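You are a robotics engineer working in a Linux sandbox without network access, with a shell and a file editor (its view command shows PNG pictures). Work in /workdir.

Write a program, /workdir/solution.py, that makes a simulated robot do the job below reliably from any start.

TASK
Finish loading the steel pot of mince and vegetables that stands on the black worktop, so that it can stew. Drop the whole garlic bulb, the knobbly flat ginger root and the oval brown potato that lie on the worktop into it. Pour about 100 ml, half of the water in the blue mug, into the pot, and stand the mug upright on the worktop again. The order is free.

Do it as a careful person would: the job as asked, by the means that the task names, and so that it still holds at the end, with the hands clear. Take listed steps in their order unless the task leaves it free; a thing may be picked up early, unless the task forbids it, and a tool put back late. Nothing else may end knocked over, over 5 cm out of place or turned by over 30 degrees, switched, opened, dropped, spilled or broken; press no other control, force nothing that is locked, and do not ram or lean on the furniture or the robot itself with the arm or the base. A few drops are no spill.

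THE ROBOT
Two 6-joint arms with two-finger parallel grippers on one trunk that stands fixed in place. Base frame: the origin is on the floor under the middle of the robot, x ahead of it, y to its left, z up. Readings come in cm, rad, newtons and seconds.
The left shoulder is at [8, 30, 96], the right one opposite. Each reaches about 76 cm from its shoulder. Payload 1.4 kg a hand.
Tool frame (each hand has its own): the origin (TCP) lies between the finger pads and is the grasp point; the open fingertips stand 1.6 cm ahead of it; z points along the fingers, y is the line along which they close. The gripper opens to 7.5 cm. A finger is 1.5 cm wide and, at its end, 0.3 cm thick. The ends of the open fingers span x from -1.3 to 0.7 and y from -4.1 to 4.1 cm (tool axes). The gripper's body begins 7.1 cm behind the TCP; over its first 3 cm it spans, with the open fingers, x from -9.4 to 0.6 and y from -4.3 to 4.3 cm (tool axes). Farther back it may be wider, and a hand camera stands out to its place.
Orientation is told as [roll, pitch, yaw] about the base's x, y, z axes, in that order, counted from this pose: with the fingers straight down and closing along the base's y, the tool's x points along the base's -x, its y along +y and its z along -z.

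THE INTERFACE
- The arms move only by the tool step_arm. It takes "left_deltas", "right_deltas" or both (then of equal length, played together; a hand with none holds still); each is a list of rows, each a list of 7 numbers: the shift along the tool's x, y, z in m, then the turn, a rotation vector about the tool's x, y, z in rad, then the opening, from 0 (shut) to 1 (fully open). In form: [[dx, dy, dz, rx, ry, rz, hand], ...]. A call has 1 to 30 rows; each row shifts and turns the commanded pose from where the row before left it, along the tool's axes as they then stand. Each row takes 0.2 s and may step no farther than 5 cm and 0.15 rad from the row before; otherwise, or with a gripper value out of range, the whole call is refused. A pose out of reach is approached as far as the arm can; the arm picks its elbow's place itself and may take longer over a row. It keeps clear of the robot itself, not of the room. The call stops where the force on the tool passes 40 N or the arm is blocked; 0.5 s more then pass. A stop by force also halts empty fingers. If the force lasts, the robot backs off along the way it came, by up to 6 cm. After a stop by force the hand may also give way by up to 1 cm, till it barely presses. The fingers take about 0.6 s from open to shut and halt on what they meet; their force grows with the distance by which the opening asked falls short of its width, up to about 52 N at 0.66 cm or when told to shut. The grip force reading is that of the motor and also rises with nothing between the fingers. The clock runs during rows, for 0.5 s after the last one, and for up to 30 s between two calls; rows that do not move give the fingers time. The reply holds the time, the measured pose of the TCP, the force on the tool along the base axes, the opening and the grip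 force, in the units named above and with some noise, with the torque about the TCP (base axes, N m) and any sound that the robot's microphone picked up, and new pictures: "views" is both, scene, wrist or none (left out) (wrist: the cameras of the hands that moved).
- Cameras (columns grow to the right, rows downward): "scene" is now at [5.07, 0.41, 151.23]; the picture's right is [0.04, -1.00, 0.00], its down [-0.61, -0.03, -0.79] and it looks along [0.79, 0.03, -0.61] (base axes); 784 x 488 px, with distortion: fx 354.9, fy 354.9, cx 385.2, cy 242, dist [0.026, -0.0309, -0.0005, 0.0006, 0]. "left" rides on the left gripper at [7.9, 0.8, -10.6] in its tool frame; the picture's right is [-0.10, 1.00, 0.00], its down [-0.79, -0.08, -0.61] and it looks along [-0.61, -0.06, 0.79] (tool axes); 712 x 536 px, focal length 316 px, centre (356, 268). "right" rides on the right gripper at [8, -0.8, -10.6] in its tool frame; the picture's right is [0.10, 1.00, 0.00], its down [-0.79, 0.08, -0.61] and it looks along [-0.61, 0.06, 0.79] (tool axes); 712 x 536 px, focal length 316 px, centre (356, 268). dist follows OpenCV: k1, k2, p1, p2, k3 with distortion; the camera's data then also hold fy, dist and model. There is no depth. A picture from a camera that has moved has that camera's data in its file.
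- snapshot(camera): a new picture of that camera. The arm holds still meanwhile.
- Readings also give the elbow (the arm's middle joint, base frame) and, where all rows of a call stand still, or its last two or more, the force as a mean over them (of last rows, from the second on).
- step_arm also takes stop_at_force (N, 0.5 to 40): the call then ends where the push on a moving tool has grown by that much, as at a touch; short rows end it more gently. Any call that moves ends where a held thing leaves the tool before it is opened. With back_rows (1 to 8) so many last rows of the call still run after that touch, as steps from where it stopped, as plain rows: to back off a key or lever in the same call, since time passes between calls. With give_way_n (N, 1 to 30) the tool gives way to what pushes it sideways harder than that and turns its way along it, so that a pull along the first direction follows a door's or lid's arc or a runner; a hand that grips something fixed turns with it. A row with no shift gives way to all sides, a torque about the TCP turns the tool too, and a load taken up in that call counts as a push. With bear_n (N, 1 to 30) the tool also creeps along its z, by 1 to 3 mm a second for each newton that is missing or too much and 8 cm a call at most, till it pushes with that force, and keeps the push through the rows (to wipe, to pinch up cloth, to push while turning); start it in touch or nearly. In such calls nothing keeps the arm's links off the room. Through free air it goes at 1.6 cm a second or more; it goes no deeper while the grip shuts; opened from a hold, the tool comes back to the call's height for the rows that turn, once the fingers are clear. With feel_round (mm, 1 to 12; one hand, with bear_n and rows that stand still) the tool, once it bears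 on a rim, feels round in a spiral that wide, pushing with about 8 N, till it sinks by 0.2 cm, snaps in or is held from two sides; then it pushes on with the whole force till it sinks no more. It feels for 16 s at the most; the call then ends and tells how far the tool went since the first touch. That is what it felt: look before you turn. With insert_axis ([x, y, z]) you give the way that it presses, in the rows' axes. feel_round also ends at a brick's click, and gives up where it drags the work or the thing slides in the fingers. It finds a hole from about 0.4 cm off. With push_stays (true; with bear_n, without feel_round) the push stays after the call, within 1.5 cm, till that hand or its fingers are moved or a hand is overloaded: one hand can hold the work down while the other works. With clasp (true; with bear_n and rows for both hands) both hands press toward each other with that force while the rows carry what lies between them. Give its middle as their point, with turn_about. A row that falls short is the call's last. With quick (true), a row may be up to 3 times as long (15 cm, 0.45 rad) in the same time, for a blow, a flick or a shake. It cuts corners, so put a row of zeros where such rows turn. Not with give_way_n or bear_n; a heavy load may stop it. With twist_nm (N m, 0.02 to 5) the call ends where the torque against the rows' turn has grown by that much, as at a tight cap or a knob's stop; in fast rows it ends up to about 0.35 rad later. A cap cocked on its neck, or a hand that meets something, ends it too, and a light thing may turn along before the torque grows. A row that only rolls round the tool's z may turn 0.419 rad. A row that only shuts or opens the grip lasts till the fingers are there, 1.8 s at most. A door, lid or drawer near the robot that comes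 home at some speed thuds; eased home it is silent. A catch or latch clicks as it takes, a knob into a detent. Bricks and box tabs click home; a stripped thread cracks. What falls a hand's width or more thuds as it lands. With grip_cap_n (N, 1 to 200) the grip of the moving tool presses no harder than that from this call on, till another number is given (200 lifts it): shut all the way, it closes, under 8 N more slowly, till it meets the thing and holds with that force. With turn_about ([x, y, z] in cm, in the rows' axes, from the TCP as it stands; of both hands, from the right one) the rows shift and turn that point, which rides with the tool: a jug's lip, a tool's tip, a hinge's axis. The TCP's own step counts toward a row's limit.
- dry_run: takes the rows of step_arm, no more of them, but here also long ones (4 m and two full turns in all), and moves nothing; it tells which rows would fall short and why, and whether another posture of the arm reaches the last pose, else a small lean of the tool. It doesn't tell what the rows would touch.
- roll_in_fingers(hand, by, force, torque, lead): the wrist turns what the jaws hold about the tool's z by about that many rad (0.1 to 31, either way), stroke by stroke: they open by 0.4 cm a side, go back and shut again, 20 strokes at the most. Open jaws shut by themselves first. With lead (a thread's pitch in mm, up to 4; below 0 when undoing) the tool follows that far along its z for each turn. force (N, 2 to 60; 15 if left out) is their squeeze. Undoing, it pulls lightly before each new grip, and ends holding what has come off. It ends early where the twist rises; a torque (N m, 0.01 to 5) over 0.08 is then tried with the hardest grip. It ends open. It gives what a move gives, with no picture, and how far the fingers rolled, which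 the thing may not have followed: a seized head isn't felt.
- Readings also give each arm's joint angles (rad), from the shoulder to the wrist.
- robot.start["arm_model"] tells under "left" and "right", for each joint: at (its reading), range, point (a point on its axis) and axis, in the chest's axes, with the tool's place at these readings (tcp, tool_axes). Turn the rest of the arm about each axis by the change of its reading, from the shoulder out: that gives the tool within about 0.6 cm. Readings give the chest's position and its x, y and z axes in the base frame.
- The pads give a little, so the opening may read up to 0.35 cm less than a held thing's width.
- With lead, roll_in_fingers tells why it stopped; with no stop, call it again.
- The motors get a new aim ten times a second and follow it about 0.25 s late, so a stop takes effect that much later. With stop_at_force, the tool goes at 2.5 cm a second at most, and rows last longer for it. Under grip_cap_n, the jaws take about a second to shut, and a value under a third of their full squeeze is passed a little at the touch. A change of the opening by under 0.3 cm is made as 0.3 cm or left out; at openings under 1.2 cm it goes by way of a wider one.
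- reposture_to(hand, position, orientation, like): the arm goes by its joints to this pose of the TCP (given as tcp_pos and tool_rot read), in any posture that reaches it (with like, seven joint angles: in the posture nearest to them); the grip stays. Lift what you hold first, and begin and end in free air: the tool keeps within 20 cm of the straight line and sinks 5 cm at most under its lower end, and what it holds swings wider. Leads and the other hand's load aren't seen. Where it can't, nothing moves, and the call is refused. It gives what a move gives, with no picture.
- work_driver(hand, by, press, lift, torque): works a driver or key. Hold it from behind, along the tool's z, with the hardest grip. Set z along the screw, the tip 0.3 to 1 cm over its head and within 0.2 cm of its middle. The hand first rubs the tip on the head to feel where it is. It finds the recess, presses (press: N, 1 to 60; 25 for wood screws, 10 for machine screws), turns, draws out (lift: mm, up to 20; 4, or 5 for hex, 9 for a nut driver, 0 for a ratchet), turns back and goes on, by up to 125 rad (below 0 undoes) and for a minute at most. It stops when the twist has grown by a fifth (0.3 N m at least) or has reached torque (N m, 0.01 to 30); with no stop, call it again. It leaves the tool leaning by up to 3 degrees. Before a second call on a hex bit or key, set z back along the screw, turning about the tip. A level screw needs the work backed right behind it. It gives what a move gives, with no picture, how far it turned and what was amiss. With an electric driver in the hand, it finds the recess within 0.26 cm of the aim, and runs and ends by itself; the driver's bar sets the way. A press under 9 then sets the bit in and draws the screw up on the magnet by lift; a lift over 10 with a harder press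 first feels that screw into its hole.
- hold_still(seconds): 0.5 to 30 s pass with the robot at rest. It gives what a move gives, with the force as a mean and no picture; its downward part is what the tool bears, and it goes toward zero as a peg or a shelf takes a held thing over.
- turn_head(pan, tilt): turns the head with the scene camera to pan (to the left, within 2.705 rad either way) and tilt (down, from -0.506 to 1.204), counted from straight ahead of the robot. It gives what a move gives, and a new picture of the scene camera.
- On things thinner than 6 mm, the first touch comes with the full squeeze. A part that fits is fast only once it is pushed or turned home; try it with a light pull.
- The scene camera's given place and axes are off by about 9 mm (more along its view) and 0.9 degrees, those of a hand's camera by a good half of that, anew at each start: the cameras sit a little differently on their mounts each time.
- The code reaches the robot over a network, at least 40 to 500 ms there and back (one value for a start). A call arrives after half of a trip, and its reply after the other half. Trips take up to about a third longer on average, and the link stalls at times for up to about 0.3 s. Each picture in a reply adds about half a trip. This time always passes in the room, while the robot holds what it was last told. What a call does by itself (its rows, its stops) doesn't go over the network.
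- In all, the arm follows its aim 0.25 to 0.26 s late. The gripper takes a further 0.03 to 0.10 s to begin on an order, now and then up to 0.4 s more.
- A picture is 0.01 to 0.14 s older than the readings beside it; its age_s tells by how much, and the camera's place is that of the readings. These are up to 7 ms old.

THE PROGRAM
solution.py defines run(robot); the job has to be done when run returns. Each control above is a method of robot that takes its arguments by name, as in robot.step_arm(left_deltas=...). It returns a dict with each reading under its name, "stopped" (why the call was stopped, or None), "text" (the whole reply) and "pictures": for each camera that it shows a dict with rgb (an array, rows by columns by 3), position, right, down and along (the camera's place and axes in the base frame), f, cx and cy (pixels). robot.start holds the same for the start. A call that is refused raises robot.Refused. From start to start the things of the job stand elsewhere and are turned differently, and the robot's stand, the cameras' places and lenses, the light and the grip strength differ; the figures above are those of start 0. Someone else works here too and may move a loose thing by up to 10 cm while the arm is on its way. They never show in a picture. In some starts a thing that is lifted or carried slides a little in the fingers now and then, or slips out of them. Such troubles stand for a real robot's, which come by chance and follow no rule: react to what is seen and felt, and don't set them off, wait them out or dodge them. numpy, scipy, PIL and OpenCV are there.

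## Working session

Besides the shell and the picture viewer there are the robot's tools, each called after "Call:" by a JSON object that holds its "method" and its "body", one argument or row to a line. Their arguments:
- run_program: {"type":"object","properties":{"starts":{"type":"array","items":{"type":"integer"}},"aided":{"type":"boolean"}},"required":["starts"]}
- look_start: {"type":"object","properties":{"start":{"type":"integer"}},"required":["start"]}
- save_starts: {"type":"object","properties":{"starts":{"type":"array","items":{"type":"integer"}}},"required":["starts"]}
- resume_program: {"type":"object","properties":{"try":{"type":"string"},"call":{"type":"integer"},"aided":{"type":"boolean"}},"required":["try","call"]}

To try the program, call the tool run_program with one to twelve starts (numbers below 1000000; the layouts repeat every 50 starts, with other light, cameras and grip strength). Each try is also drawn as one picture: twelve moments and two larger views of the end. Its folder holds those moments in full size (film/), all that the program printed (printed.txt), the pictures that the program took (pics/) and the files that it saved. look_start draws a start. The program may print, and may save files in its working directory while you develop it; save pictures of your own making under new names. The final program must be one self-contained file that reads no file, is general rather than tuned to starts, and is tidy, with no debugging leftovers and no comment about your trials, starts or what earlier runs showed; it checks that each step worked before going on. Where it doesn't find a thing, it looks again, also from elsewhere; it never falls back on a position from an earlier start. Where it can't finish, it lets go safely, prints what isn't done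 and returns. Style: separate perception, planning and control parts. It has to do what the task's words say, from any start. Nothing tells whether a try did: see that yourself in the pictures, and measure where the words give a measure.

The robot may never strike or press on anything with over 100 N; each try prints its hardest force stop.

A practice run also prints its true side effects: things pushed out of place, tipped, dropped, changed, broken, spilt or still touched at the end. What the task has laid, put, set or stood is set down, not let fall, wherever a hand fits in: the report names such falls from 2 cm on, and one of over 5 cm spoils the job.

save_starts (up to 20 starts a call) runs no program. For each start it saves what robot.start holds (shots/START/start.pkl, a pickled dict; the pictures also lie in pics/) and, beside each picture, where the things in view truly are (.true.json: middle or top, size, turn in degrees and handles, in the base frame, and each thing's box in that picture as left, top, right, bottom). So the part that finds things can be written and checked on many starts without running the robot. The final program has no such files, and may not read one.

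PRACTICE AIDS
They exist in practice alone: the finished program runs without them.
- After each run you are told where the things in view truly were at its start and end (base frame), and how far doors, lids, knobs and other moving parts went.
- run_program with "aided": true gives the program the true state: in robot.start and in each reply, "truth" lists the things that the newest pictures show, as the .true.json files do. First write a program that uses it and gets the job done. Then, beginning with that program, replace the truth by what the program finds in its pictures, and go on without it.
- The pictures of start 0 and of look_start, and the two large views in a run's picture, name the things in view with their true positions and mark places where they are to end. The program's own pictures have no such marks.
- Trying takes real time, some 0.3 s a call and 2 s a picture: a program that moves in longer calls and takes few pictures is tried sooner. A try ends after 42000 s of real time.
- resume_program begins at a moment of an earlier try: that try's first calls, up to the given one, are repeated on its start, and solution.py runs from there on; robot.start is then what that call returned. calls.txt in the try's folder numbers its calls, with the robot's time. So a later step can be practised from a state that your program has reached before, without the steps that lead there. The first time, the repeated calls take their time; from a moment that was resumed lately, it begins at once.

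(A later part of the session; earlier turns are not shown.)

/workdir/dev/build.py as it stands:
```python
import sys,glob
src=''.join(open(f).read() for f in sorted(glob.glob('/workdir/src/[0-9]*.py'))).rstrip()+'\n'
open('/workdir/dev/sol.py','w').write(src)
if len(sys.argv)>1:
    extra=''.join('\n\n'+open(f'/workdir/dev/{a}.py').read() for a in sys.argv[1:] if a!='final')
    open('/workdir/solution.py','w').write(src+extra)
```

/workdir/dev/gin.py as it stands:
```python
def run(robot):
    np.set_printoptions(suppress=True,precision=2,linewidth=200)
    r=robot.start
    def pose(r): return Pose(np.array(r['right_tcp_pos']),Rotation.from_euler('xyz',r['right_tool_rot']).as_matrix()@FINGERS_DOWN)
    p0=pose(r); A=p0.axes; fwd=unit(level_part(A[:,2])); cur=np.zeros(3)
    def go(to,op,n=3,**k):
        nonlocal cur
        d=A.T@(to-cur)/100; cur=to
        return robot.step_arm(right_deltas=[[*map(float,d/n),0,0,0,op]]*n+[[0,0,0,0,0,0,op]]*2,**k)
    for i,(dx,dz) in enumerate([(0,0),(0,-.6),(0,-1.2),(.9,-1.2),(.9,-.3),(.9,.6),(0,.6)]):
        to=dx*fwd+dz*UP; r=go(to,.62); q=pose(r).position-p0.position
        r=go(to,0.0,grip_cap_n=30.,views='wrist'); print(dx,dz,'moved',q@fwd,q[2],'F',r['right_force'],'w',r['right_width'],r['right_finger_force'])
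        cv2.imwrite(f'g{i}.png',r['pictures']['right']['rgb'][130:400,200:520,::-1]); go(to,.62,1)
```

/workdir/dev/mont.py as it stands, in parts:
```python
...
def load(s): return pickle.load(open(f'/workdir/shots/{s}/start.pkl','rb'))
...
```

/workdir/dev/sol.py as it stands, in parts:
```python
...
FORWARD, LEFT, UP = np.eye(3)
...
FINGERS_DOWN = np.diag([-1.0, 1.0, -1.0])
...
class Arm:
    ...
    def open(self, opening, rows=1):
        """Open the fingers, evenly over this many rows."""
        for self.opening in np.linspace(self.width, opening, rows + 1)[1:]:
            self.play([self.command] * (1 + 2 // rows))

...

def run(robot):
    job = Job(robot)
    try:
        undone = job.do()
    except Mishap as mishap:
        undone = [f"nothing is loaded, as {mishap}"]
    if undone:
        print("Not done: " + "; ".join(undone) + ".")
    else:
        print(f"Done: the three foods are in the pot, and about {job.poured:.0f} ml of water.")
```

Call:
{"method": "run_program", "body": {
  "starts": [102,105,54,106],
  "aided": true
}}

```text
start 102: the program ran to its end; ended at 328 s after 136 calls; force stops 0; side effects: none; picture: runs/014_start102/film.png
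truly, at the start (base frame, cm): garlic bulb middle [41.4, 22.0, 94.6], turned -90.0 degrees; steel pot middle [54.4, 10.0, 97.3], turned -90.0 degrees; ginger root middle [43.4, -5.0, 93.4], turned 0.0 degrees; potato middle [41.9, -15.0, 94.6], turned 0.0 degrees; mug middle [49.6, -25.2, 96.7], turned -171.0 degrees; black worktop top [74.0, -51.0, 92.0], turned -90.0 degrees; front right burner knob middle [47.3, 38.0, 82.8], turned to 0.0 degrees (shut 0.0, open 170.0); back right burner knob middle [47.3, 45.5, 82.8], turned to 0.0 degrees (shut 0.0, open 170.0); wooden spoon middle [52.5, -38.0, 92.6], turned 0.0 degrees; medium burner cap middle [64.2, 48.1, 91.9], turned -90.0 degrees; oven temperature knob middle [47.3, 66.8, 82.8], turned to 0.0 degrees (shut 0.0, open 270.0); garlic paste jar middle [54.0, -55.0, 97.1], turned -90.0 degrees; jar lid middle [54.0, -55.0, 102.0], turned -90.0 degrees; pan support middle [76.5, 47.8, 91.8], turned -90.0 degrees; left pan cupboard door middle [42.9, -39.1, 51.6], turned to 0.0 degrees (shut 0.0, open 108.0); sunflower oil bottle middle [68.9, -23.0, 105.6], turned -120.0 degrees
truly, at the end (base frame, cm): garlic bulb middle [60.8, 6.0, 96.7], turned -47.0 degrees; steel pot middle [54.4, 10.0, 97.3], turned -90.0 degrees; ginger root middle [57.6, 15.4, 97.3], turned -43.0 degrees; potato middle [52.0, 8.4, 97.1], turned 45.0 degrees; mug middle [49.8, -24.6, 96.7], turned -179.0 degrees; black worktop top [74.0, -51.0, 92.0], turned -90.0 degrees; jar lid middle [54.0, -55.0, 102.0], turned -90.0 degrees; wooden spoon middle [52.5, -38.0, 92.6], turned 0.0 degrees; garlic paste jar middle [54.0, -55.0, 97.1], turned -90.0 degrees; front right burner knob middle [47.3, 38.0, 82.8], turned to 0.0 degrees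 (shut 0.0, open 170.0); back right burner knob middle [47.3, 45.5, 82.8], turned to 0.0 degrees (shut 0.0, open 170.0); oven temperature knob middle [47.3, 66.8, 82.8], turned to 0.0 degrees (shut 0.0, open 270.0); medium burner cap middle [64.2, 48.1, 91.9], turned -90.0 degrees
truly, parts that move: front right burner knob turns from 0 (shut) to 170 (open) degrees: 0 at the start, 0 to 0 on the way, 0 at the end; back right burner knob turns from 0 (shut) to 170 (open) degrees: 0 at the start, 0 to 0 on the way, 0 at the end; oven temperature knob turns from 0 (shut) to 270 (open) degrees: 0 at the start, 0 to 0 on the way, 0 at the end; left pan cupboard door turns from 0 (shut) to 108 (open) degrees: 0 at the start, 0 to 0 on the way, 0 at the end; oven door turns from 0 (shut) to 88 (open) degrees: -0 at the start, -0 to -0 on the way, -0 at the end; top drawer slides from 0 (shut) to 475 (open) mm: 0 at the start, 0 to 0 on the way, 0 at the end; second drawer slides from 0 (shut) to 475 (open) mm: 0 at the start, 0 to 0 on the way, 0 at the end
Looking again: the potato is 2.6 cm from where it was.
Looking again: the mug has slid too far down the fingers.
Done: the three foods are in the pot, and about 94 ml of water.

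start 105: the program ran to its end; ended at 322 s after 124 calls; force stops 0; side effects: none; picture: runs/014_start105/film.png
truly, at the start (base frame, cm): garlic bulb middle [38.0, 15.9, 94.6], turned -90.0 degrees; steel pot middle [51.0, 3.9, 97.3], turned -90.0 degrees; ginger root middle [40.0, -11.1, 93.4], turned 0.0 degrees; potato middle [38.3, -23.0, 94.6], turned 90.0 degrees; mug middle [51.6, -25.5, 96.7], turned 7.0 degrees; black worktop top [69.0, -56.0, 92.0], turned -90.0 degrees; front right burner knob middle [42.3, 33.0, 82.8], turned to 0.0 degrees (shut 0.0, open 170.0); back right burner knob middle [42.3, 40.5, 82.8], turned to 0.0 degrees (shut 0.0, open 170.0); jar lid middle [49.0, -60.0, 102.0], turned -90.0 degrees; wooden spoon middle [49.1, -44.1, 92.6], turned 0.0 degrees; garlic paste jar middle [49.0, -60.0, 97.1], turned -90.0 degrees; medium burner cap middle [59.2, 43.1, 91.9], turned -90.0 degrees; oven temperature knob middle [42.3, 61.8, 82.8], turned to 0.0 degrees (shut 0.0, open 270.0); pan support middle [71.5, 42.8, 91.8], turned -90.0 degrees; sunflower oil bottle middle [65.5, -29.1, 105.6], turned -120.0 degrees
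truly, at the end (base frame, cm): garlic bulb middle [57.5, -0.2, 96.6], turned -62.0 degrees; steel pot middle [51.0, 3.9, 97.3], turned -90.0 degrees; ginger root middle [51.8, 9.2, 96.6], turned -28.0 degrees; potato middle [48.2, 1.9, 96.8], turned 41.0 degrees; mug middle [51.4, -25.5, 96.7], turned 5.0 degrees; black worktop top [69.0, -56.0, 92.0], turned -90.0 degrees; jar lid middle [49.0, -60.0, 102.0], turned -90.0 degrees; wooden spoon middle [49.1, -44.1, 92.6], turned 0.0 degrees; garlic paste jar middle [49.0, -60.0, 97.1], turned -90.0 degrees; back right burner knob middle [42.3, 40.5, 82.8], turned to 0.0 degrees (shut 0.0, open 170.0); front right burner knob middle [42.3, 33.0, 82.8], turned to 0.0 degrees (shut 0.0, open 170.0); medium burner cap middle [59.2, 43.1, 91.9], turned -90.0 degrees; oven temperature knob middle [42.3, 61.8, 82.8], turned to 0.0 degrees (shut 0.0, open 270.0); sunflower oil bottle middle [65.5, -29.1, 105.6], turned -120.0 degrees; lid middle [65.5, -29.1, 118.7], turned -120.0 degrees; onion bowl middle [68.5, -41.6, 95.7], turned -90.0 degrees
truly, parts that move: front right burner knob turns from 0 (shut) to 170 (open) degrees: 0 at the start, 0 to 0 on the way, 0 at the end; back right burner knob turns from 0 (shut) to 170 (open) degrees: 0 at the start, 0 to 0 on the way, 0 at the end; oven temperature knob turns from 0 (shut) to 270 (open) degrees: 0 at the start, 0 to 0 on the way, 0 at the end; top drawer slides from 0 (shut) to 475 (open) mm: 0 at the start, 0 to 0 on the way, 0 at the end; second drawer slides from 0 (shut) to 475 (open) mm: 0 at the start, 0 to 0 on the way, 0 at the end
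Looking again: there is no free way for the garlic bulb.
Done: the three foods are in the pot, and about 94 ml of water.

start 54: the program ran to its end; ended at 446 s after 152 calls; force stops 0; side effects: none; picture: runs/014_start54/film.png
truly, at the start (base frame, cm): garlic bulb middle [43.0, 22.0, 94.6], turned -90.0 degrees; steel pot middle [56.0, 10.0, 97.3], turned -90.0 degrees; ginger root middle [45.0, -5.0, 93.4], turned 0.0 degrees; potato middle [42.0, -21.2, 94.6], turned 18.0 degrees; mug middle [55.3, -25.2, 96.7], turned 166.0 degrees; black worktop top [74.0, -51.0, 92.0], turned -90.0 degrees; back right burner knob middle [47.3, 45.5, 82.8], turned to 0.0 degrees (shut 0.0, open 170.0); wooden spoon middle [54.1, -38.0, 92.6], turned 0.0 degrees; garlic paste jar middle [54.0, -55.0, 97.1], turned -90.0 degrees; jar lid middle [54.0, -55.0, 102.0], turned -90.0 degrees; medium burner cap middle [64.2, 48.1, 91.9], turned -90.0 degrees; left pan cupboard door middle [42.9, -39.1, 51.6], turned to 0.0 degrees (shut 0.0, open 108.0); top drawer middle [62.7, 3.0, 78.9], slid to 0.0 (shut 0.0, open 47.5); onion bowl middle [73.5, -35.5, 95.7], turned -90.0 degrees
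truly, at the end (base frame, cm): garlic bulb middle [62.0, 6.1, 96.6], turned -94.0 degrees; steel pot middle [56.0, 10.0, 97.3], turned -90.0 degrees; ginger root middle [58.7, 13.8, 96.8], turned -41.0 degrees; potato middle [52.0, 8.9, 96.6], turned 45.0 degrees; mug middle [44.0, -6.8, 96.7], turned 175.0 degrees; black worktop top [74.0, -51.0, 92.0], turned -90.0 degrees; jar lid middle [54.0, -55.0, 102.0], turned -90.0 degrees; garlic paste jar middle [54.0, -55.0, 97.1], turned -90.0 degrees; wooden spoon middle [54.1, -38.0, 92.6], turned 0.0 degrees; front right burner knob middle [47.3, 38.0, 82.8], turned to 0.0 degrees (shut 0.0, open 170.0); back right burner knob middle [47.3, 45.5, 82.8], turned to 0.0 degrees (shut 0.0, open 170.0); medium burner cap middle [64.2, 48.1, 91.9], turned -90.0 degrees; oven temperature knob middle [47.3, 66.8, 82.8], turned to 0.0 degrees (shut 0.0, open 270.0)
truly, parts that move: back right burner knob turns from 0 (shut) to 170 (open) degrees: 0 at the start, 0 to 0 on the way, 0 at the end; left pan cupboard door turns from 0 (shut) to 108 (open) degrees: 0 at the start, 0 to 0 on the way, 0 at the end; top drawer slides from 0 (shut) to 475 (open) mm: 0 at the start, 0 to 0 on the way, 0 at the end; front right burner knob turns from 0 (shut) to 170 (open) degrees: 0 at the start, 0 to 0 on the way, 0 at the end; oven temperature knob turns from 0 (shut) to 270 (open) degrees: 0 at the start, 0 to 0 on the way, 0 at the end; second drawer slides from 0 (shut) to 475 (open) mm: 0 at the start, 0 to 0 on the way, 0 at the end
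Looking again: the mug has slid too far down the fingers.
Looking again: the right arm was stopped (stopped in row 6 (right hand): the held thing left the tool; the commanded pose is now the measured one).
Looking again: the right arm cannot reach that far.
Done: the three foods are in the pot, and about 100 ml of water.

start 106: the program ran to its end; ended at 380 s after 137 calls; force stops 0; side effects: mug tipped; spilled 199 ml or g; mug was dropped, not set down; something was spilt; picture: runs/014_start106/film.png
truly, at the start (base frame, cm): garlic bulb middle [43.0, 29.1, 94.6], turned -90.0 degrees; steel pot middle [56.0, 17.1, 97.3], turned -90.0 degrees; ginger root middle [45.0, 2.1, 93.4], turned 0.0 degrees; potato middle [49.6, -6.7, 94.6], turned 180.0 degrees; mug middle [49.9, -19.4, 96.7], turned 65.0 degrees; black worktop top [74.0, -41.0, 92.0], turned -90.0 degrees; front right burner knob middle [47.3, 48.0, 82.8], turned to 0.0 degrees (shut 0.0, open 170.0); wooden spoon middle [54.1, -30.9, 92.6], turned 0.0 degrees; garlic paste jar middle [54.0, -45.0, 97.1], turned -90.0 degrees; back right burner knob middle [47.3, 55.5, 82.8], turned to 0.0 degrees (shut 0.0, open 170.0); jar lid middle [54.0, -45.0, 102.0], turned -90.0 degrees; top drawer middle [62.7, 13.0, 78.9], slid to 0.0 (shut 0.0, open 47.5); left pan cupboard door middle [42.9, -29.1, 51.6], turned to 0.0 degrees (shut 0.0, open 108.0); onion bowl middle [73.5, -28.4, 95.7], turned -90.0 degrees; medium burner cap middle [64.2, 58.1, 91.9], turned -90.0 degrees; second drawer middle [62.7, 13.0, 64.3], slid to 0.0 (shut 0.0, open 47.5)
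truly, at the end (base frame, cm): garlic bulb middle [51.5, 11.9, 98.0], turned -16.0 degrees; steel pot middle [56.0, 17.1, 97.3], turned -90.0 degrees; ginger root middle [53.4, 19.9, 96.4], turned 23.0 degrees; potato middle [61.3, 13.9, 96.2], turned 163.0 degrees; mug middle [39.8, -42.0, 5.6], turned 39.0 degrees; black worktop top [74.0, -41.0, 92.0], turned -90.0 degrees; jar lid middle [54.0, -45.0, 102.0], turned -90.0 degrees; garlic paste jar middle [54.0, -45.0, 97.1], turned -90.0 degrees; front right burner knob middle [47.3, 48.0, 82.8], turned to 0.0 degrees (shut 0.0, open 170.0); wooden spoon middle [54.1, -30.9, 92.6], turned 0.0 degrees; back right burner knob middle [47.3, 55.5, 82.8], turned to 0.0 degrees (shut 0.0, open 170.0); spice plate middle [52.0, -72.9, 93.3], turned -90.0 degrees
truly, parts that move: front right burner knob turns from 0 (shut) to 170 (open) degrees: 0 at the start, 0 to 0 on the way, 0 at the end; back right burner knob turns from 0 (shut) to 170 (open) degrees: 0 at the start, 0 to 0 on the way, 0 at the end; top drawer slides from 0 (shut) to 475 (open) mm: 0 at the start, 0 to 0 on the way, 0 at the end; left pan cupboard door turns from 0 (shut) to 108 (open) degrees: 0 at the start, 0 to 0 on the way, 0 at the end; second drawer slides from 0 (shut) to 475 (open) mm: 0 at the start, 0 to 0 on the way, 0 at the end
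Looking again: the left arm was stopped (stopped in row 26 (left hand): the held thing left the tool; the commanded pose is now the measured one).
Looking again: the left arm cannot reach that far.
Looking again: the mug is not to be seen standing.
Looking again: the mug is not to be seen standing.
Looking again: the mug is not to be seen standing.
Looking again: the mug is not to be seen standing.
Looking again: the mug is not to be seen standing.
Not done: the pouring is not finished (about 0 ml are measured).
```

```bash
cd /workdir; for s in 102 54 106; do echo == $s; grep -v '  go\|learn\|patch\|survey\|mount' runs/014_start$s/dbg.txt | awk '/water/{f=1} f||/ginger/' | grep -v 'tipped\|waited' | cut -c1-200; done; grep -v '  go\|learn\|patch\|survey\|mount' runs/014_start105/dbg.txt | head -14| cut -c1-200
```

```text
== 102
[36|94s] reached ginger root left q [-50.9  36.5  68.2  50.8  25.9  44.1] cost 1.79 width 2.7 pitch 35.0
[65|171s] water 205 depth 3.58
[65|171s] pour rating right 4.7 wrist offset 0.0
[70|186s] reached mug right q [ 2.6 17.1 84.7 43.5 -1.5 -2.4] cost 0.4 width 0.7 pitch 35.0
[71|188s] shut 0.73 54.1
[72|189s] held: moved [ 0.36 -0.14 -0.12] [-0.4 -1.3  0.3] depth 2.78 w 0.73 tilt 1.6 centre [ 51.24 -26.3   96.68] truth {'centre': [49.3, -25.3, 96.8], 'tilt': 1}
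[78|198s] held: moved [-0.29  0.09 -2.48] [ 1.8 -1.3 -1.1] depth 0.45 w 0.34 tilt 3.1 centre [ 51.88 -26.3   97.1 ] truth {'centre': [50.3, -24.8, 96.9], 'tilt': 2}
[78|198s] MISHAP the mug has slid too far down the fingers
[80|203s] held: moved [ 0.01  0.06 -0.2 ] [ 3.  -0.3 -1.9] depth 0.46 w 0.34 tilt 4.5 centre [ 50.51 -27.17  98.2 ] truth {'centre': [48.8, -25.3, 97.8], 'tilt': 6}
[90|216s] opened at [ -3.95 -39.07  10.34] w 3.64
[95|228s] water 203 depth 3.62
[95|228s] pour rating right 3.6 wrist offset 0.0
[100|241s] reached mug right q [11.8 18.2 83.2 43.5 -2.3 -3.5] cost 0.4 width 0.7 pitch 35.0
[101|242s] shut 0.73 54.4
[102|243s] held: moved [-0.36 -0.22 -0.01] [ 0.3 -1.1 -0.2] depth 2.89 w 0.73 tilt 1.2 centre [ 55.14 -25.89  96.75] truth {'centre': [49.3, -24.4, 96.8], 'tilt': 1}
[105|249s] held: moved [-0.   -0.   -0.02] [-0.1 -0.2  0.1] depth 2.89 w 0.73 tilt 0.4 centre [ 54.95 -25.71  98.94] truth {'centre': [49.2, -24.3, 99.1], 'tilt': 0}
[109|263s] held: moved [-0.14  0.02  0.07] [ 1.5 -4.7 -1. ] depth 2.94 w 0.68 tilt 41.3 centre [ 53.6   13.23 108.42] truth {'centre': [48.0, 12.9, 106.9], 'tilt': 41}
[113|274s] held: moved [-0.02 -0.02  0.04] [-0.5 -0.4  0.3] depth 3.04 w 0.68 tilt 58.9 centre [ 53.36  13.38 109.05] truth {'centre': [48.1, 13.3, 107.5], 'tilt': 58}
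[122|300s] held: moved [ 0.02  0.02 -0.74] [-0.1 -1.5  0.1] depth 2.33 w 0.60 tilt 1.9 centre [ 55.39 -25.59  98.91] truth {'centre': [49.8, -24.4, 98.9], 'tilt': 2}
[130|311s] opened at [ -3.72 -31.57   8.38] w 3.59
[135|324s] water 111 depth 6.02
== 54
[31|88s] reached ginger root left q [-51.3  33.6  74.9  43.2  29.5  42.5] cost 1.91 width 2.7 pitch 40.0
[61|174s] water 206 depth 3.54
[61|174s] pour rating right 6.4 wrist offset 1.8
[66|204s] reached mug right q [ 1.3 33.9 59.1 57.2 -0.7 -1. ] cost 0.26 width 0.7 pitch 30.0
[67|206s] shut 0.69 55.4
[68|207s] held: moved [ 0.44 -0.07 -0.21] [-0.6 -0.5  0.4] depth 2.92 w 0.70 tilt 1.0 centre [ 54.71 -25.06  96.55] truth {'centre': [55.0, -25.2, 96.8], 'tilt': 1}
[74|218s] held: moved [-0.14 -0.01 -2.55] [-0.8 -0.4  0.4] depth 0.32 w 0.34 tilt 1.6 centre [ 55.15 -25.7   97.02] truth {'centre': [55.9, -25.5, 96.8], 'tilt': 0}
[74|218s] MISHAP the mug has slid too far down the fingers
[75|221s] STOPPED stopped in row 6 (right hand): the held thing left the tool; the commanded pose is now the measured one
[75|221s] MISHAP the right arm was stopped (stopped in row 6 (right hand): the held thing left the tool; the commanded pose is now the measured one)
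[79|226s] opened at [  0.33 -40.    16.92] w 3.6
[79|226s] MISHAP the right arm cannot reach that far
[83|238s] water 205 depth 3.58
[83|238s] pour rating right 6.6 wrist offset 2.0
[90|266s] reached mug right q [ 7.  34.  58.8 57.4  0.4  0.4] cost 0.26 width 0.7 pitch 30.0
[91|268s] shut 0.68 55.0
[92|269s] held: moved [ 0.27  0.13 -0.14] [ 1.1 -0.5 -0.6] depth 2.98 w 0.68 tilt 1.5 centre [ 54.75 -27.34  96.59] truth {'centre': [55.0, -27.2, 96.8], 'tilt': 1}
[97|279s] held: moved [ 0.   -0.   -0.01] [ 0.1 -0.1 -0. ] depth 2.97 w 0.68 tilt 0.2 centre [ 54.71 -27.19  99.16] truth {'centre': [54.9, -26.8, 99.3], 'tilt': 0}
[100|291s] held: moved [-0.    0.   -0.01] [-0.1  0.   0. ] depth 2.97 w 0.68 tilt 0.3 centre [43.83 -8.73 99.04] truth {'centre': [44.0, -8.6, 99.1], 'tilt': 0}
[107|305s] opened at [-12.36 -15.14   7.62] w 3.57
[112|321s] water 205 depth 3.58
[112|321s] pour rating right 7.0 wrist offset 2.2
[112|321s] pour rating left 3.2 wrist offset -1.3
[118|347s] reached mug left q [-46.9  40.   52.9  47.    1.4   1.4] cost 1.35 width 0.7 pitch 40.0
[119|349s] shut 0.76 55.1
[120|350s] held: moved [-0.13  0.06  0.09] [-0.7 -0.2  0.6] depth 2.86 w 0.76 tilt 0.6 centre [43.95 -8.88 96.61] truth {'centre': [44.1, -8.6, 96.8], 'tilt': 1}
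[124|358s] held: moved [ 0.08 -0.11 -0.07] [ 0.1 -4.9 -0.1] depth 2.90 w 0.68 tilt 4.4 centre [43.64 -8.51 98.75] truth {'centre': [43.7, -8.3, 98.9], 'tilt': 4}
[128|372s] held: moved [ 0.01 -0.    0.02] [-0.2 -0.3  0.1] depth 2.92 w 0.68 tilt 38.5 centre [ 55.66   2.85 107.49] truth {'centre': [55.6, 2.7, 107.7], 'tilt': 39}
[131|383s] held: moved [ 0.01 -0.01  0.03] [-0.  -0.4  0. ] depth 2.96 w 0.66 tilt 58.2 centre [ 55.67   3.   109.69] truth {'centre': [55.6, 2.7, 109.9], 'tilt': 58}
[139|410s] held: moved [-0.02  0.01 -0.05] [ 0.2  0.4 -0.1] depth 2.91 w 0.66 tilt 0.5 centre [43.74 -7.11 99.08] truth {'centre': [43.9, -6.9, 99.4], 'tilt': 0}
[146|423s] opened at [-13.23 -18.87   7.43] w 3.55
[151|440s] water 106 depth 6.14
== 106
[36|97s] reached ginger root left q [-43.8  23.6  88.   41.1  22.7  36.7] cost 1.72 width 2.7 pitch 35.0
[65|177s] water 205 depth 3.58
[65|177s] pour rating right 6.2 wrist offset -0.2
[71|204s] reached mug right q [16.  18.  81.7 50.2 -0.5 -0.8] cost 0.26 width 0.7 pitch 30.0
[72|207s] shut 0.63 49.9
[73|208s] held: moved [-0.25  0.17  0.11] [ 2.6 -0.4 -1.5] depth 2.92 w 0.63 tilt 2.6 centre [ 50.07 -19.79  96.68] truth {'centre': [49.8, -19.7, 96.8], 'tilt': 3}
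[76|215s] held: moved [-0. -0. -0.] [-0.1 -0.   0. ] depth 2.92 w 0.63 tilt 0.2 centre [ 50.04 -19.88  99.03] truth {'centre': [49.7, -19.7, 99.0], 'tilt': 0}
[79|230s] held: moved [-0.01 -0.   -0.  ] [-0.3 -0.1  0.2] depth 2.95 w 0.63 tilt 0.2 centre [45.96  0.81 99.22] truth {'centre': [46.1, 0.9, 99.3], 'tilt': 0}
[86|244s] opened at [-12.93 -16.57   7.63] w 3.64
[91|263s] water 205 depth 3.58
[91|263s] pour rating right 6.0 wrist offset -0.0
[91|263s] pour rating left 3.4 wrist offset -1.2
[100|296s] reached mug left q [-39.   35.6  57.   58.2  -6.6 -11.8] cost 0.26 width 0.7 pitch 30.0
[101|298s] shut 0.63 49.8
[102|299s] held: moved [ 0.2  -0.01 -0.09] [-1.8 -0.4  1.1] depth 2.94 w 0.63 tilt 1.7 centre [46.25  1.44 96.62] truth {'centre': [46.1, 1.3, 96.9], 'tilt': 2}
[106|307s] held: moved [-0.    0.    0.01] [-0.  0.  0.] depth 2.94 w 0.63 tilt 0.3 centre [46.06  1.3  98.95] truth {'centre': [45.8, 1.1, 99.1], 'tilt': 0}
[107|314s] STOPPED stopped in row 26 (left hand): the held thing left the tool; the commanded pose is now the measured one
[107|314s] TEXT ['heard: thud']
[107|314s] MISHAP the left arm was stopped (stopped in row 26 (left hand): the held thing left the tool; the commanded pose is now the measured one)
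[108|316s] TEXT ['heard: thud']
[111|319s] opened at [ -9.95 -16.27  26.57] w 3.6
[111|319s] MISHAP the left arm cannot reach that far
[117|335s] MISHAP the mug is not to be seen standing
[122|346s] MISHAP the mug is not to be seen standing
[127|357s] MISHAP the mug is not to be seen standing
[132|368s] MISHAP the mug is not to be seen standing
[137|380s] MISHAP the mug is not to be seen standing
[17|42s] reached potato right q [ 12.1   2.1 109.9  55.2  13.   79. ] cost 0.72 width 6.4 pitch 18.0
[18|44s] shut 6.31 27.0
[23|56s] opened at [-3.2 -3.1  6.4] w 7.5
[32|84s] reached ginger root left q [-61.4  41.4  61.1  55.1  34.   53.5] cost 1.93 width 2.7 pitch 40.0
[33|86s] shut 2.25 27.2
[38|99s] opened at [-1.6   6.08  6.55] w 5.15
[50|130s] reached garlic bulb left q [-22.2  -6.8 126.8  20.3  -7.8 -16.7] cost 0.96 width 5.4 pitch 40.3
[51|132s] shut 5.36 27.4
[52|135s] MISHAP there is no free way for the garlic bulb
[62|153s] opened at [-12.98  14.1    2.44] w 7.46
[70|179s] reached garlic bulb left q [-16.8  -4.6 122.6  28.8 -13.2 -19.5] cost 0.2 width 5.4 pitch 35.0
[71|182s] shut 5.31 26.2
[76|195s] opened at [ 6.25 -2.09  6.53] w 7.5
[81|212s] water 205 depth 3.58
```

View /workdir/runs/014_start106/film.png

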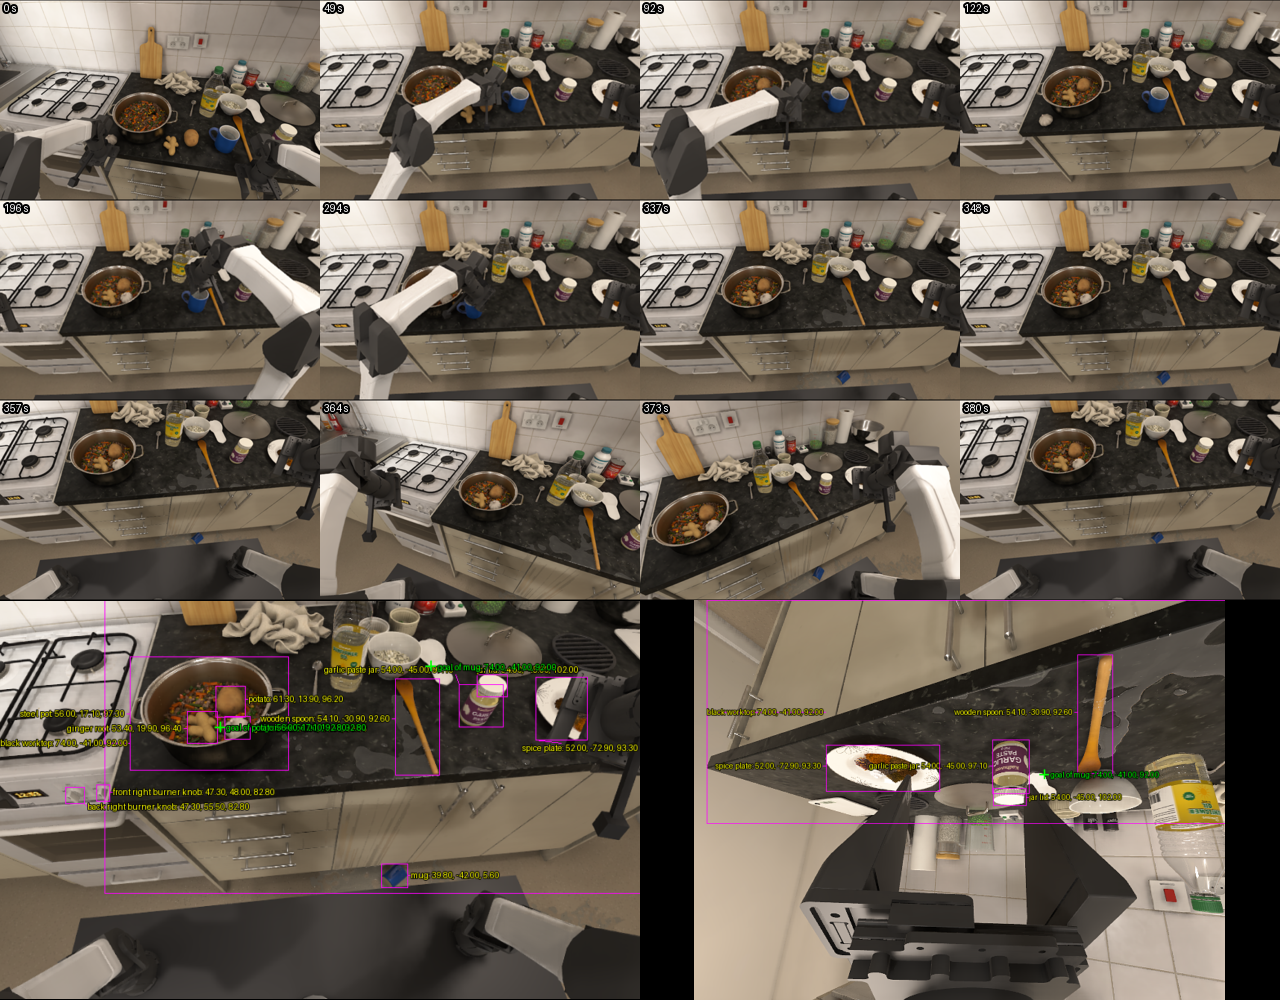

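```bash
cd /workdir; sed -n '98,112p' runs/014_start106/calls.txt | cut -c1-150; python3 - <<'EOF'
import pickle,numpy as np
np.set_printoptions(suppress=True,precision=2,linewidth=200)
for run,side,rng in (('014_start106','left',range(100,108)),('014_start54','right',range(66,75)),('014_start102','right',range(70,78))):
    st,calls=pickle.load(open(f'/workdir/runs/{run}/calls.pkl','rb')); print(run)
    for i in rng:
        n,k,r=calls[i]
        print(i+1,n,len(k.get(side+'_deltas',[])),r['clock'],r[side+'_tcp_pos'],'F',r[side+'_force'],'w',r[side+'_width'],r[side+'_finger_force'],r['stopped'] and r['stopped'][:30])
    if run.endswith('106'):
        rows=calls[106][1]['left_deltas']
        open('/workdir/dev/slip.py','w').write('ROWS='+repr([[round(v,6) for v in r] for r in rows])+'''
def run(robot):
    for i in range(0,len(ROWS),3):
        r=robot.step_arm(left_deltas=ROWS[i:i+3],views='wrist')
        print(i,r['clock'],r['left_tcp_pos'],r['left_force'],r['left_width'],r['left_finger_force'],r['stopped'])
        cv2.imwrite(f's{i:02d}.png',r['pictures']['left']['rgb'][::2,::2,::-1])
        if r['stopped']: break
''')
EOF
python3 dev/build.py slip
```

```text
98 293.0 s step_arm
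99 294.3 s step_arm
100 295.6 s step_arm
101 297.7 s step_arm
102 298.8 s step_arm
103 300.7 s turn_head
104 304.5 s step_arm
105 305.8 s step_arm
106 306.8 s step_arm
107 314.3 s step_arm
108 315.6 s step_arm
109 316.8 s step_arm
110 317.9 s step_arm
111 319.3 s step_arm
112 324.4 s step_arm
014_start106
101 step_arm 5 297.7 [43.22, -1.96, 99.69] F [-4.3, 3.2, 0.3] w 0.63 49.8 None
102 step_arm 1 298.8 [43.22, -1.96, 99.69] F [-5.2, 4.6, -0.9] w 0.63 50.0 None
103 turn_head 0 300.7 [43.22, -1.96, 99.68] F [-4.9, 4.2, 0.3] w 0.63 50.4 None
104 step_arm 12 304.5 [43.28, -1.94, 102.78] F [-6.3, 4.7, -9.4] w 0.63 50.1 None
105 step_arm 2 305.8 [43.14, -1.97, 102.21] F [3.2, -3.1, -2.2] w 0.63 49.2 None
106 step_arm 1 306.8 [43.14, -1.97, 102.2] F [3.3, -2.5, -3.2] w 0.63 50.5 None
107 step_arm 30 314.3 [46.15, 1.69, 118.61] F [0.6, -0.3, 1.2] w 0.0 38.9 stopped in row 26 (left hand):
108 step_arm 1 315.6 [46.2, 1.67, 118.46] F [-4.4, 2.3, -5.2] w 1.01 0.1 None
014_start54
67 step_arm 5 205.9 [56.62, -29.12, 100.67] F [0.7, -0.9, 2.2] w 0.69 55.4 None
68 step_arm 1 206.9 [56.62, -29.12, 100.67] F [1.2, 0.0, 2.9] w 0.7 55.2 None
69 turn_head 0 208.9 [56.62, -29.12, 100.67] F [2.4, -0.1, 3.2] w 0.7 55.5 None
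70 step_arm 12 212.7 [56.72, -29.07, 104.52] F [-6.9, 0.4, -6.1] w 0.32 54.9 None
71 step_arm 2 214.0 [56.75, -29.16, 104.36] F [-7.1, -1.1, -5.8] w 0.33 55.0 None
72 step_arm 2 215.2 [56.73, -29.44, 104.13] F [-1.3, -0.5, 0.0] w 0.33 54.7 None
73 step_arm 2 216.6 [56.74, -29.71, 103.79] F [-4.3, -0.1, -1.0] w 0.34 55.0 None
74 step_arm 1 217.6 [56.74, -29.71, 103.78] F [-5.5, -0.3, -1.4] w 0.34 55.2 None
75 step_arm 13 220.9 [56.19, -30.17, 110.05] F [1.1, 0.1, 1.8] w 0.0 39.6 stopped in row 6 (right hand):
014_start102
71 step_arm 5 188.0 [51.03, -28.49, 100.21] F [-3.2, 0.3, 1.7] w 0.73 54.1 None
72 step_arm 1 188.9 [51.03, -28.49, 100.21] F [-1.8, 1.3, 1.2] w 0.73 54.4 None
73 turn_head 0 190.4 [51.03, -28.48, 100.22] F [-2.0, 0.2, 0.9] w 0.73 53.9 None
74 step_arm 12 193.9 [51.48, -28.11, 103.4] F [-2.9, -1.6, 0.3] w 0.34 54.0 None
75 step_arm 2 195.1 [51.35, -28.14, 103.36] F [-8.4, -0.1, -1.6] w 0.34 53.8 None
76 step_arm 2 196.2 [51.33, -28.3, 103.33] F [-0.9, -0.4, 0.6] w 0.34 53.6 None
77 step_arm 2 197.2 [51.3, -28.36, 103.29] F [0.3, -0.6, 0.2] w 0.34 54.2 None
78 step_arm 1 198.0 [51.3, -28.36, 103.28] F [0.1, -0.6, 0.5] w 0.34 54.0 None
```

Call:
{"method": "resume_program", "body": {
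  "try": "014_start106",
  "call": 106,
  "aided": true
}}

```text
start 106: the program ran to its end; ended at 320 s after 8 calls; force stops 0; side effects: mug tipped; spilled 200 ml or g; mug was dropped, not set down; something was spilt; picture: runs/015_start106/film.png
truly, at the start (base frame, cm): garlic bulb middle [43.0, 29.1, 94.6], turned -90.0 degrees; steel pot middle [56.0, 17.1, 97.3], turned -90.0 degrees; ginger root middle [45.0, 2.1, 93.4], turned 0.0 degrees; potato middle [49.6, -6.7, 94.6], turned 180.0 degrees; mug middle [49.9, -19.4, 96.7], turned 65.0 degrees; black worktop top [74.0, -41.0, 92.0], turned -90.0 degrees; front right burner knob middle [47.3, 48.0, 82.8], turned to 0.0 degrees (shut 0.0, open 170.0); wooden spoon middle [54.1, -30.9, 92.6], turned 0.0 degrees; garlic paste jar middle [54.0, -45.0, 97.1], turned -90.0 degrees; back right burner knob middle [47.3, 55.5, 82.8], turned to 0.0 degrees (shut 0.0, open 170.0); jar lid middle [54.0, -45.0, 102.0], turned -90.0 degrees; top drawer middle [62.7, 13.0, 78.9], slid to 0.0 (shut 0.0, open 47.5); left pan cupboard door middle [42.9, -29.1, 51.6], turned to 0.0 degrees (shut 0.0, open 108.0); onion bowl middle [73.5, -28.4, 95.7], turned -90.0 degrees; medium burner cap middle [64.2, 58.1, 91.9], turned -90.0 degrees; second drawer middle [62.7, 13.0, 64.3], slid to 0.0 (shut 0.0, open 47.5)
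truly, at the end (base frame, cm): garlic bulb middle [51.4, 12.0, 97.9], turned -14.0 degrees; steel pot middle [56.0, 17.1, 97.3], turned -90.0 degrees; ginger root middle [53.4, 19.9, 96.3], turned 23.0 degrees; potato middle [61.3, 13.9, 96.1], turned 163.0 degrees; mug middle [37.0, -11.0, 94.2], turned -165.0 degrees; black worktop top [74.0, -41.0, 92.0], turned -90.0 degrees; jar lid middle [54.0, -45.0, 102.0], turned -90.0 degrees; lid middle [70.5, -15.9, 118.7], turned -120.0 degrees; garlic paste jar middle [54.0, -45.0, 97.1], turned -90.0 degrees; sunflower oil bottle middle [70.5, -15.9, 105.6], turned -120.0 degrees; wooden spoon middle [56.1, -38.4, 92.6], turned 38.0 degrees; teaspoon middle [72.5, -7.9, 92.7], turned -10.0 degrees; top drawer middle [62.7, 13.0, 78.9], slid to 0.0 (shut 0.0, open 47.5); spice plate middle [52.0, -72.9, 93.3], turned -90.0 degrees
truly, parts that move: front right burner knob turns from 0 (shut) to 170 (open) degrees: 0 at the start, 0 to 0 on the way, 0 at the end; back right burner knob turns from 0 (shut) to 170 (open) degrees: 0 at the start, 0 to 0 on the way, 0 at the end; top drawer slides from 0 (shut) to 475 (open) mm: 0 at the start, 0 to 0 on the way, 0 at the end; left pan cupboard door turns from 0 (shut) to 108 (open) degrees: 0 at the start, 0 to 0 on the way, 0 at the end; second drawer slides from 0 (shut) to 475 (open) mm: 0 at the start, 0 to 0 on the way, 0 at the end
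0 308.4 [43.22, -2.08, 102.96] [-1.3, 1.1, -8.4] 0.63 50.0 None
3 310.1 [43.2, -1.98, 103.85] [-6.0, 3.9, -10.2] 0.63 49.8 None
6 311.7 [43.36, -1.96, 105.44] [-0.8, 1.2, -9.0] 0.63 49.6 None
9 313.4 [43.4, -1.81, 107.24] [-2.9, 3.4, -9.9] 0.63 50.3 None
12 315.0 [43.28, -1.27, 109.53] [2.7, -2.0, -4.7] 0.63 50.3 None
15 316.6 [43.9, -0.71, 112.18] [-4.0, 2.5, -9.1] 0.63 50.1 None
18 318.3 [44.48, 0.38, 114.49] [7.1, -4.0, 1.2] 0.63 50.1 None
21 320.1 [46.31, 1.26, 117.78] [-0.3, -0.4, -2.1] 0.0 38.6 stopped in row 3 (left hand): the held thing left the tool; the commanded pose is now the measured one
```

```bash
cd /workdir; python3 - <<'EOF'
import cv2,numpy as np,glob
d='runs/015_start106/'
ims=[cv2.imread(d+f's{i:02d}.png') for i in (0,12,18,21)]
fs=sorted(glob.glob(d+'film/*')); print(fs)
top=np.hstack(ims)
sc=[cv2.resize(cv2.imread(f)[0:330,120:520],(475,392)) for f in fs if 'scene' in f or True][-5:-2]
bot=np.hstack(sc); W=max(top.shape[1],bot.shape[1])
pad=lambda a:np.pad(a,((0,0),(0,W-a.shape[1]),(0,0)))
cv2.imwrite('view/s.png',np.vstack([pad(top),pad(bot)]))
EOF
cat runs/015_start106/calls.txt | tail -9
```

```text
['runs/015_start106/film/00_0s.png', 'runs/015_start106/film/01_19s.png', 'runs/015_start106/film/02_44s.png', 'runs/015_start106/film/03_59s.png', 'runs/015_start106/film/04_75s.png', 'runs/015_start106/film/05_97s.png', 'runs/015_start106/film/06_118s.png', 'runs/015_start106/film/07_148s.png', 'runs/015_start106/film/08_176s.png', 'runs/015_start106/film/09_224s.png', 'runs/015_start106/film/10_279s.png', 'runs/015_start106/film/11_320s.png']
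106 306.8 s step_arm
107 308.4 s step_arm
108 310.1 s step_arm
109 311.7 s step_arm
110 313.4 s step_arm
111 315.0 s step_arm
112 316.6 s step_arm
113 318.3 s step_arm
114 320.1 s step_arm
```

View /workdir/view/s.png

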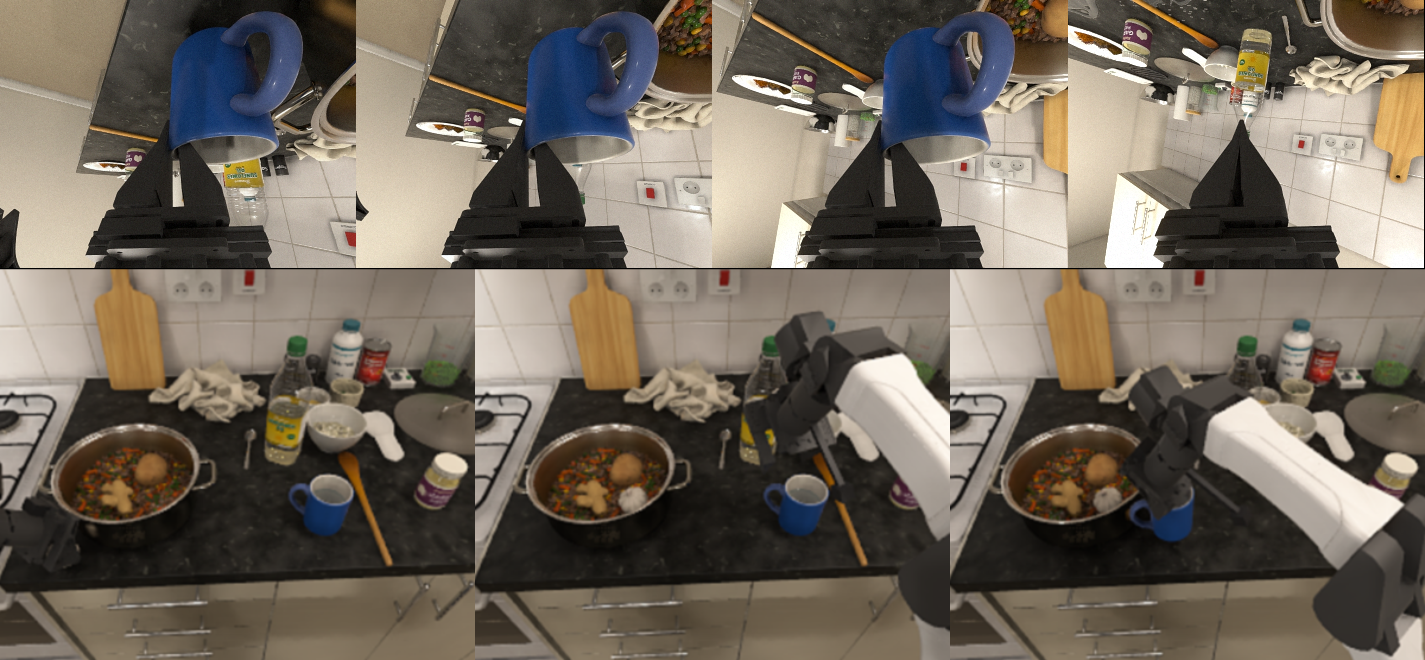

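```bash
cd /workdir; cat > dev/mkslip.py <<'EOF'
import pickle,sys
st,calls=pickle.load(open('/workdir/runs/014_start106/calls.pkl','rb'))
R=lambda i:[[round(v,6) for v in r] for r in calls[i-1][1]['left_deltas']]
deeper,cap=float(sys.argv[1]),float(sys.argv[2])
open('/workdir/dev/slip.py','w').write(f'SEQ={[R(104),R(105),R(107)]}\nDEEPER={deeper}\nCAP={cap}\n'+'''
def run(robot):
    r=robot.start; A=Rotation.from_euler('xyz',r['left_tool_rot']).as_matrix()@FINGERS_DOWN
    d=A.T@(-DEEPER*UP)/100
    def say(r): print(r['clock'],r['left_tcp_pos'],r['left_force'],r['left_width'],r['left_finger_force'],r['stopped'],[(t['centre'],t['tilt']) for t in r.get('truth',[]) if t['name']=='mug'])
    if DEEPER: say(robot.step_arm(left_deltas=[[*map(float,d/4),0,0,0,.48]]*4))
    say(robot.step_arm(left_deltas=[[0,0,0,0,0,0,0]]*5,grip_cap_n=CAP))
    for rows in SEQ[:2]+[SEQ[2][:18],SEQ[2][18:]]:
        r=robot.step_arm(left_deltas=rows,views='wrist'); say(r)
        if r['stopped']: break
''')
EOF
python3 dev/mkslip.py 1.2 200; python3 dev/build.py slip
```

```text
(no output)
```

Call:
{"method": "resume_program", "body": {
  "try": "014_start106",
  "call": 100,
  "aided": true
}}

```text
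start 106: the program ran to its end; ended at 312 s after 6 calls; force stops 0; side effects: mug tipped; spilled 198 ml or g; something was spilt; picture: runs/016_start106/film.png
truly, at the start (base frame, cm): garlic bulb middle [43.0, 29.1, 94.6], turned -90.0 degrees; steel pot middle [56.0, 17.1, 97.3], turned -90.0 degrees; ginger root middle [45.0, 2.1, 93.4], turned 0.0 degrees; potato middle [49.6, -6.7, 94.6], turned 180.0 degrees; mug middle [49.9, -19.4, 96.7], turned 65.0 degrees; black worktop top [74.0, -41.0, 92.0], turned -90.0 degrees; front right burner knob middle [47.3, 48.0, 82.8], turned to 0.0 degrees (shut 0.0, open 170.0); wooden spoon middle [54.1, -30.9, 92.6], turned 0.0 degrees; garlic paste jar middle [54.0, -45.0, 97.1], turned -90.0 degrees; back right burner knob middle [47.3, 55.5, 82.8], turned to 0.0 degrees (shut 0.0, open 170.0); jar lid middle [54.0, -45.0, 102.0], turned -90.0 degrees; top drawer middle [62.7, 13.0, 78.9], slid to 0.0 (shut 0.0, open 47.5); left pan cupboard door middle [42.9, -29.1, 51.6], turned to 0.0 degrees (shut 0.0, open 108.0); onion bowl middle [73.5, -28.4, 95.7], turned -90.0 degrees; medium burner cap middle [64.2, 58.1, 91.9], turned -90.0 degrees; second drawer middle [62.7, 13.0, 64.3], slid to 0.0 (shut 0.0, open 47.5)
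truly, at the end (base frame, cm): garlic bulb middle [51.4, 11.9, 98.0], turned -15.0 degrees; steel pot middle [56.0, 17.1, 97.3], turned -90.0 degrees; ginger root middle [53.4, 19.9, 96.4], turned 23.0 degrees; potato middle [61.3, 13.9, 96.2], turned 163.0 degrees; mug middle [48.5, -12.3, 97.6], turned 179.0 degrees; black worktop top [74.0, -41.0, 92.0], turned -90.0 degrees; jar lid middle [54.0, -45.0, 102.0], turned -90.0 degrees; lid middle [70.5, -15.9, 118.7], turned -120.0 degrees; garlic paste jar middle [54.0, -45.0, 97.1], turned -90.0 degrees; sunflower oil bottle middle [70.5, -15.9, 105.6], turned -120.0 degrees; wooden spoon middle [56.2, -38.6, 92.6], turned 36.0 degrees; teaspoon middle [72.5, -7.9, 92.7], turned -10.0 degrees; top drawer middle [62.7, 13.0, 78.9], slid to 0.0 (shut 0.0, open 47.5); spice plate middle [52.0, -72.9, 93.3], turned -90.0 degrees
truly, parts that move: front right burner knob turns from 0 (shut) to 170 (open) degrees: 0 at the start, 0 to 0 on the way, 0 at the end; back right burner knob turns from 0 (shut) to 170 (open) degrees: 0 at the start, 0 to 0 on the way, 0 at the end; top drawer slides from 0 (shut) to 475 (open) mm: 0 at the start, 0 to 0 on the way, 0 at the end; left pan cupboard door turns from 0 (shut) to 108 (open) degrees: 0 at the start, 0 to 0 on the way, 0 at the end; second drawer slides from 0 (shut) to 475 (open) mm: 0 at the start, 0 to 0 on the way, 0 at the end
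297.3 [43.35, -2.0, 98.58] [1.8, -1.7, 2.2] 3.57 0.0 None [([46.3, 1.0, 96.7], 0)]
299.5 [43.38, -2.06, 98.36] [3.6, -1.4, 2.0] 0.88 50.0 None [([46.0, 1.4, 96.9], 3)]
302.8 [43.18, -1.9, 101.57] [-5.0, 3.0, -8.3] 0.88 50.2 None [([45.6, 1.3, 99.9], 2)]
304.2 [43.11, -1.92, 101.21] [3.2, -3.2, -1.6] 0.88 50.3 None [([45.5, 1.3, 99.5], 1)]
308.9 [43.76, -0.47, 110.59] [-4.7, 3.1, -10.6] 0.88 50.4 None [([45.4, 2.8, 108.3], 14)]
311.9 [46.68, 2.28, 117.65] [-2.1, 1.4, -1.9] 0.0 38.8 stopped in row 9 (left hand): the held thing left the tool; the commanded pose is now the measured one [([48.7, -12.3, 97.6], 89)]
```

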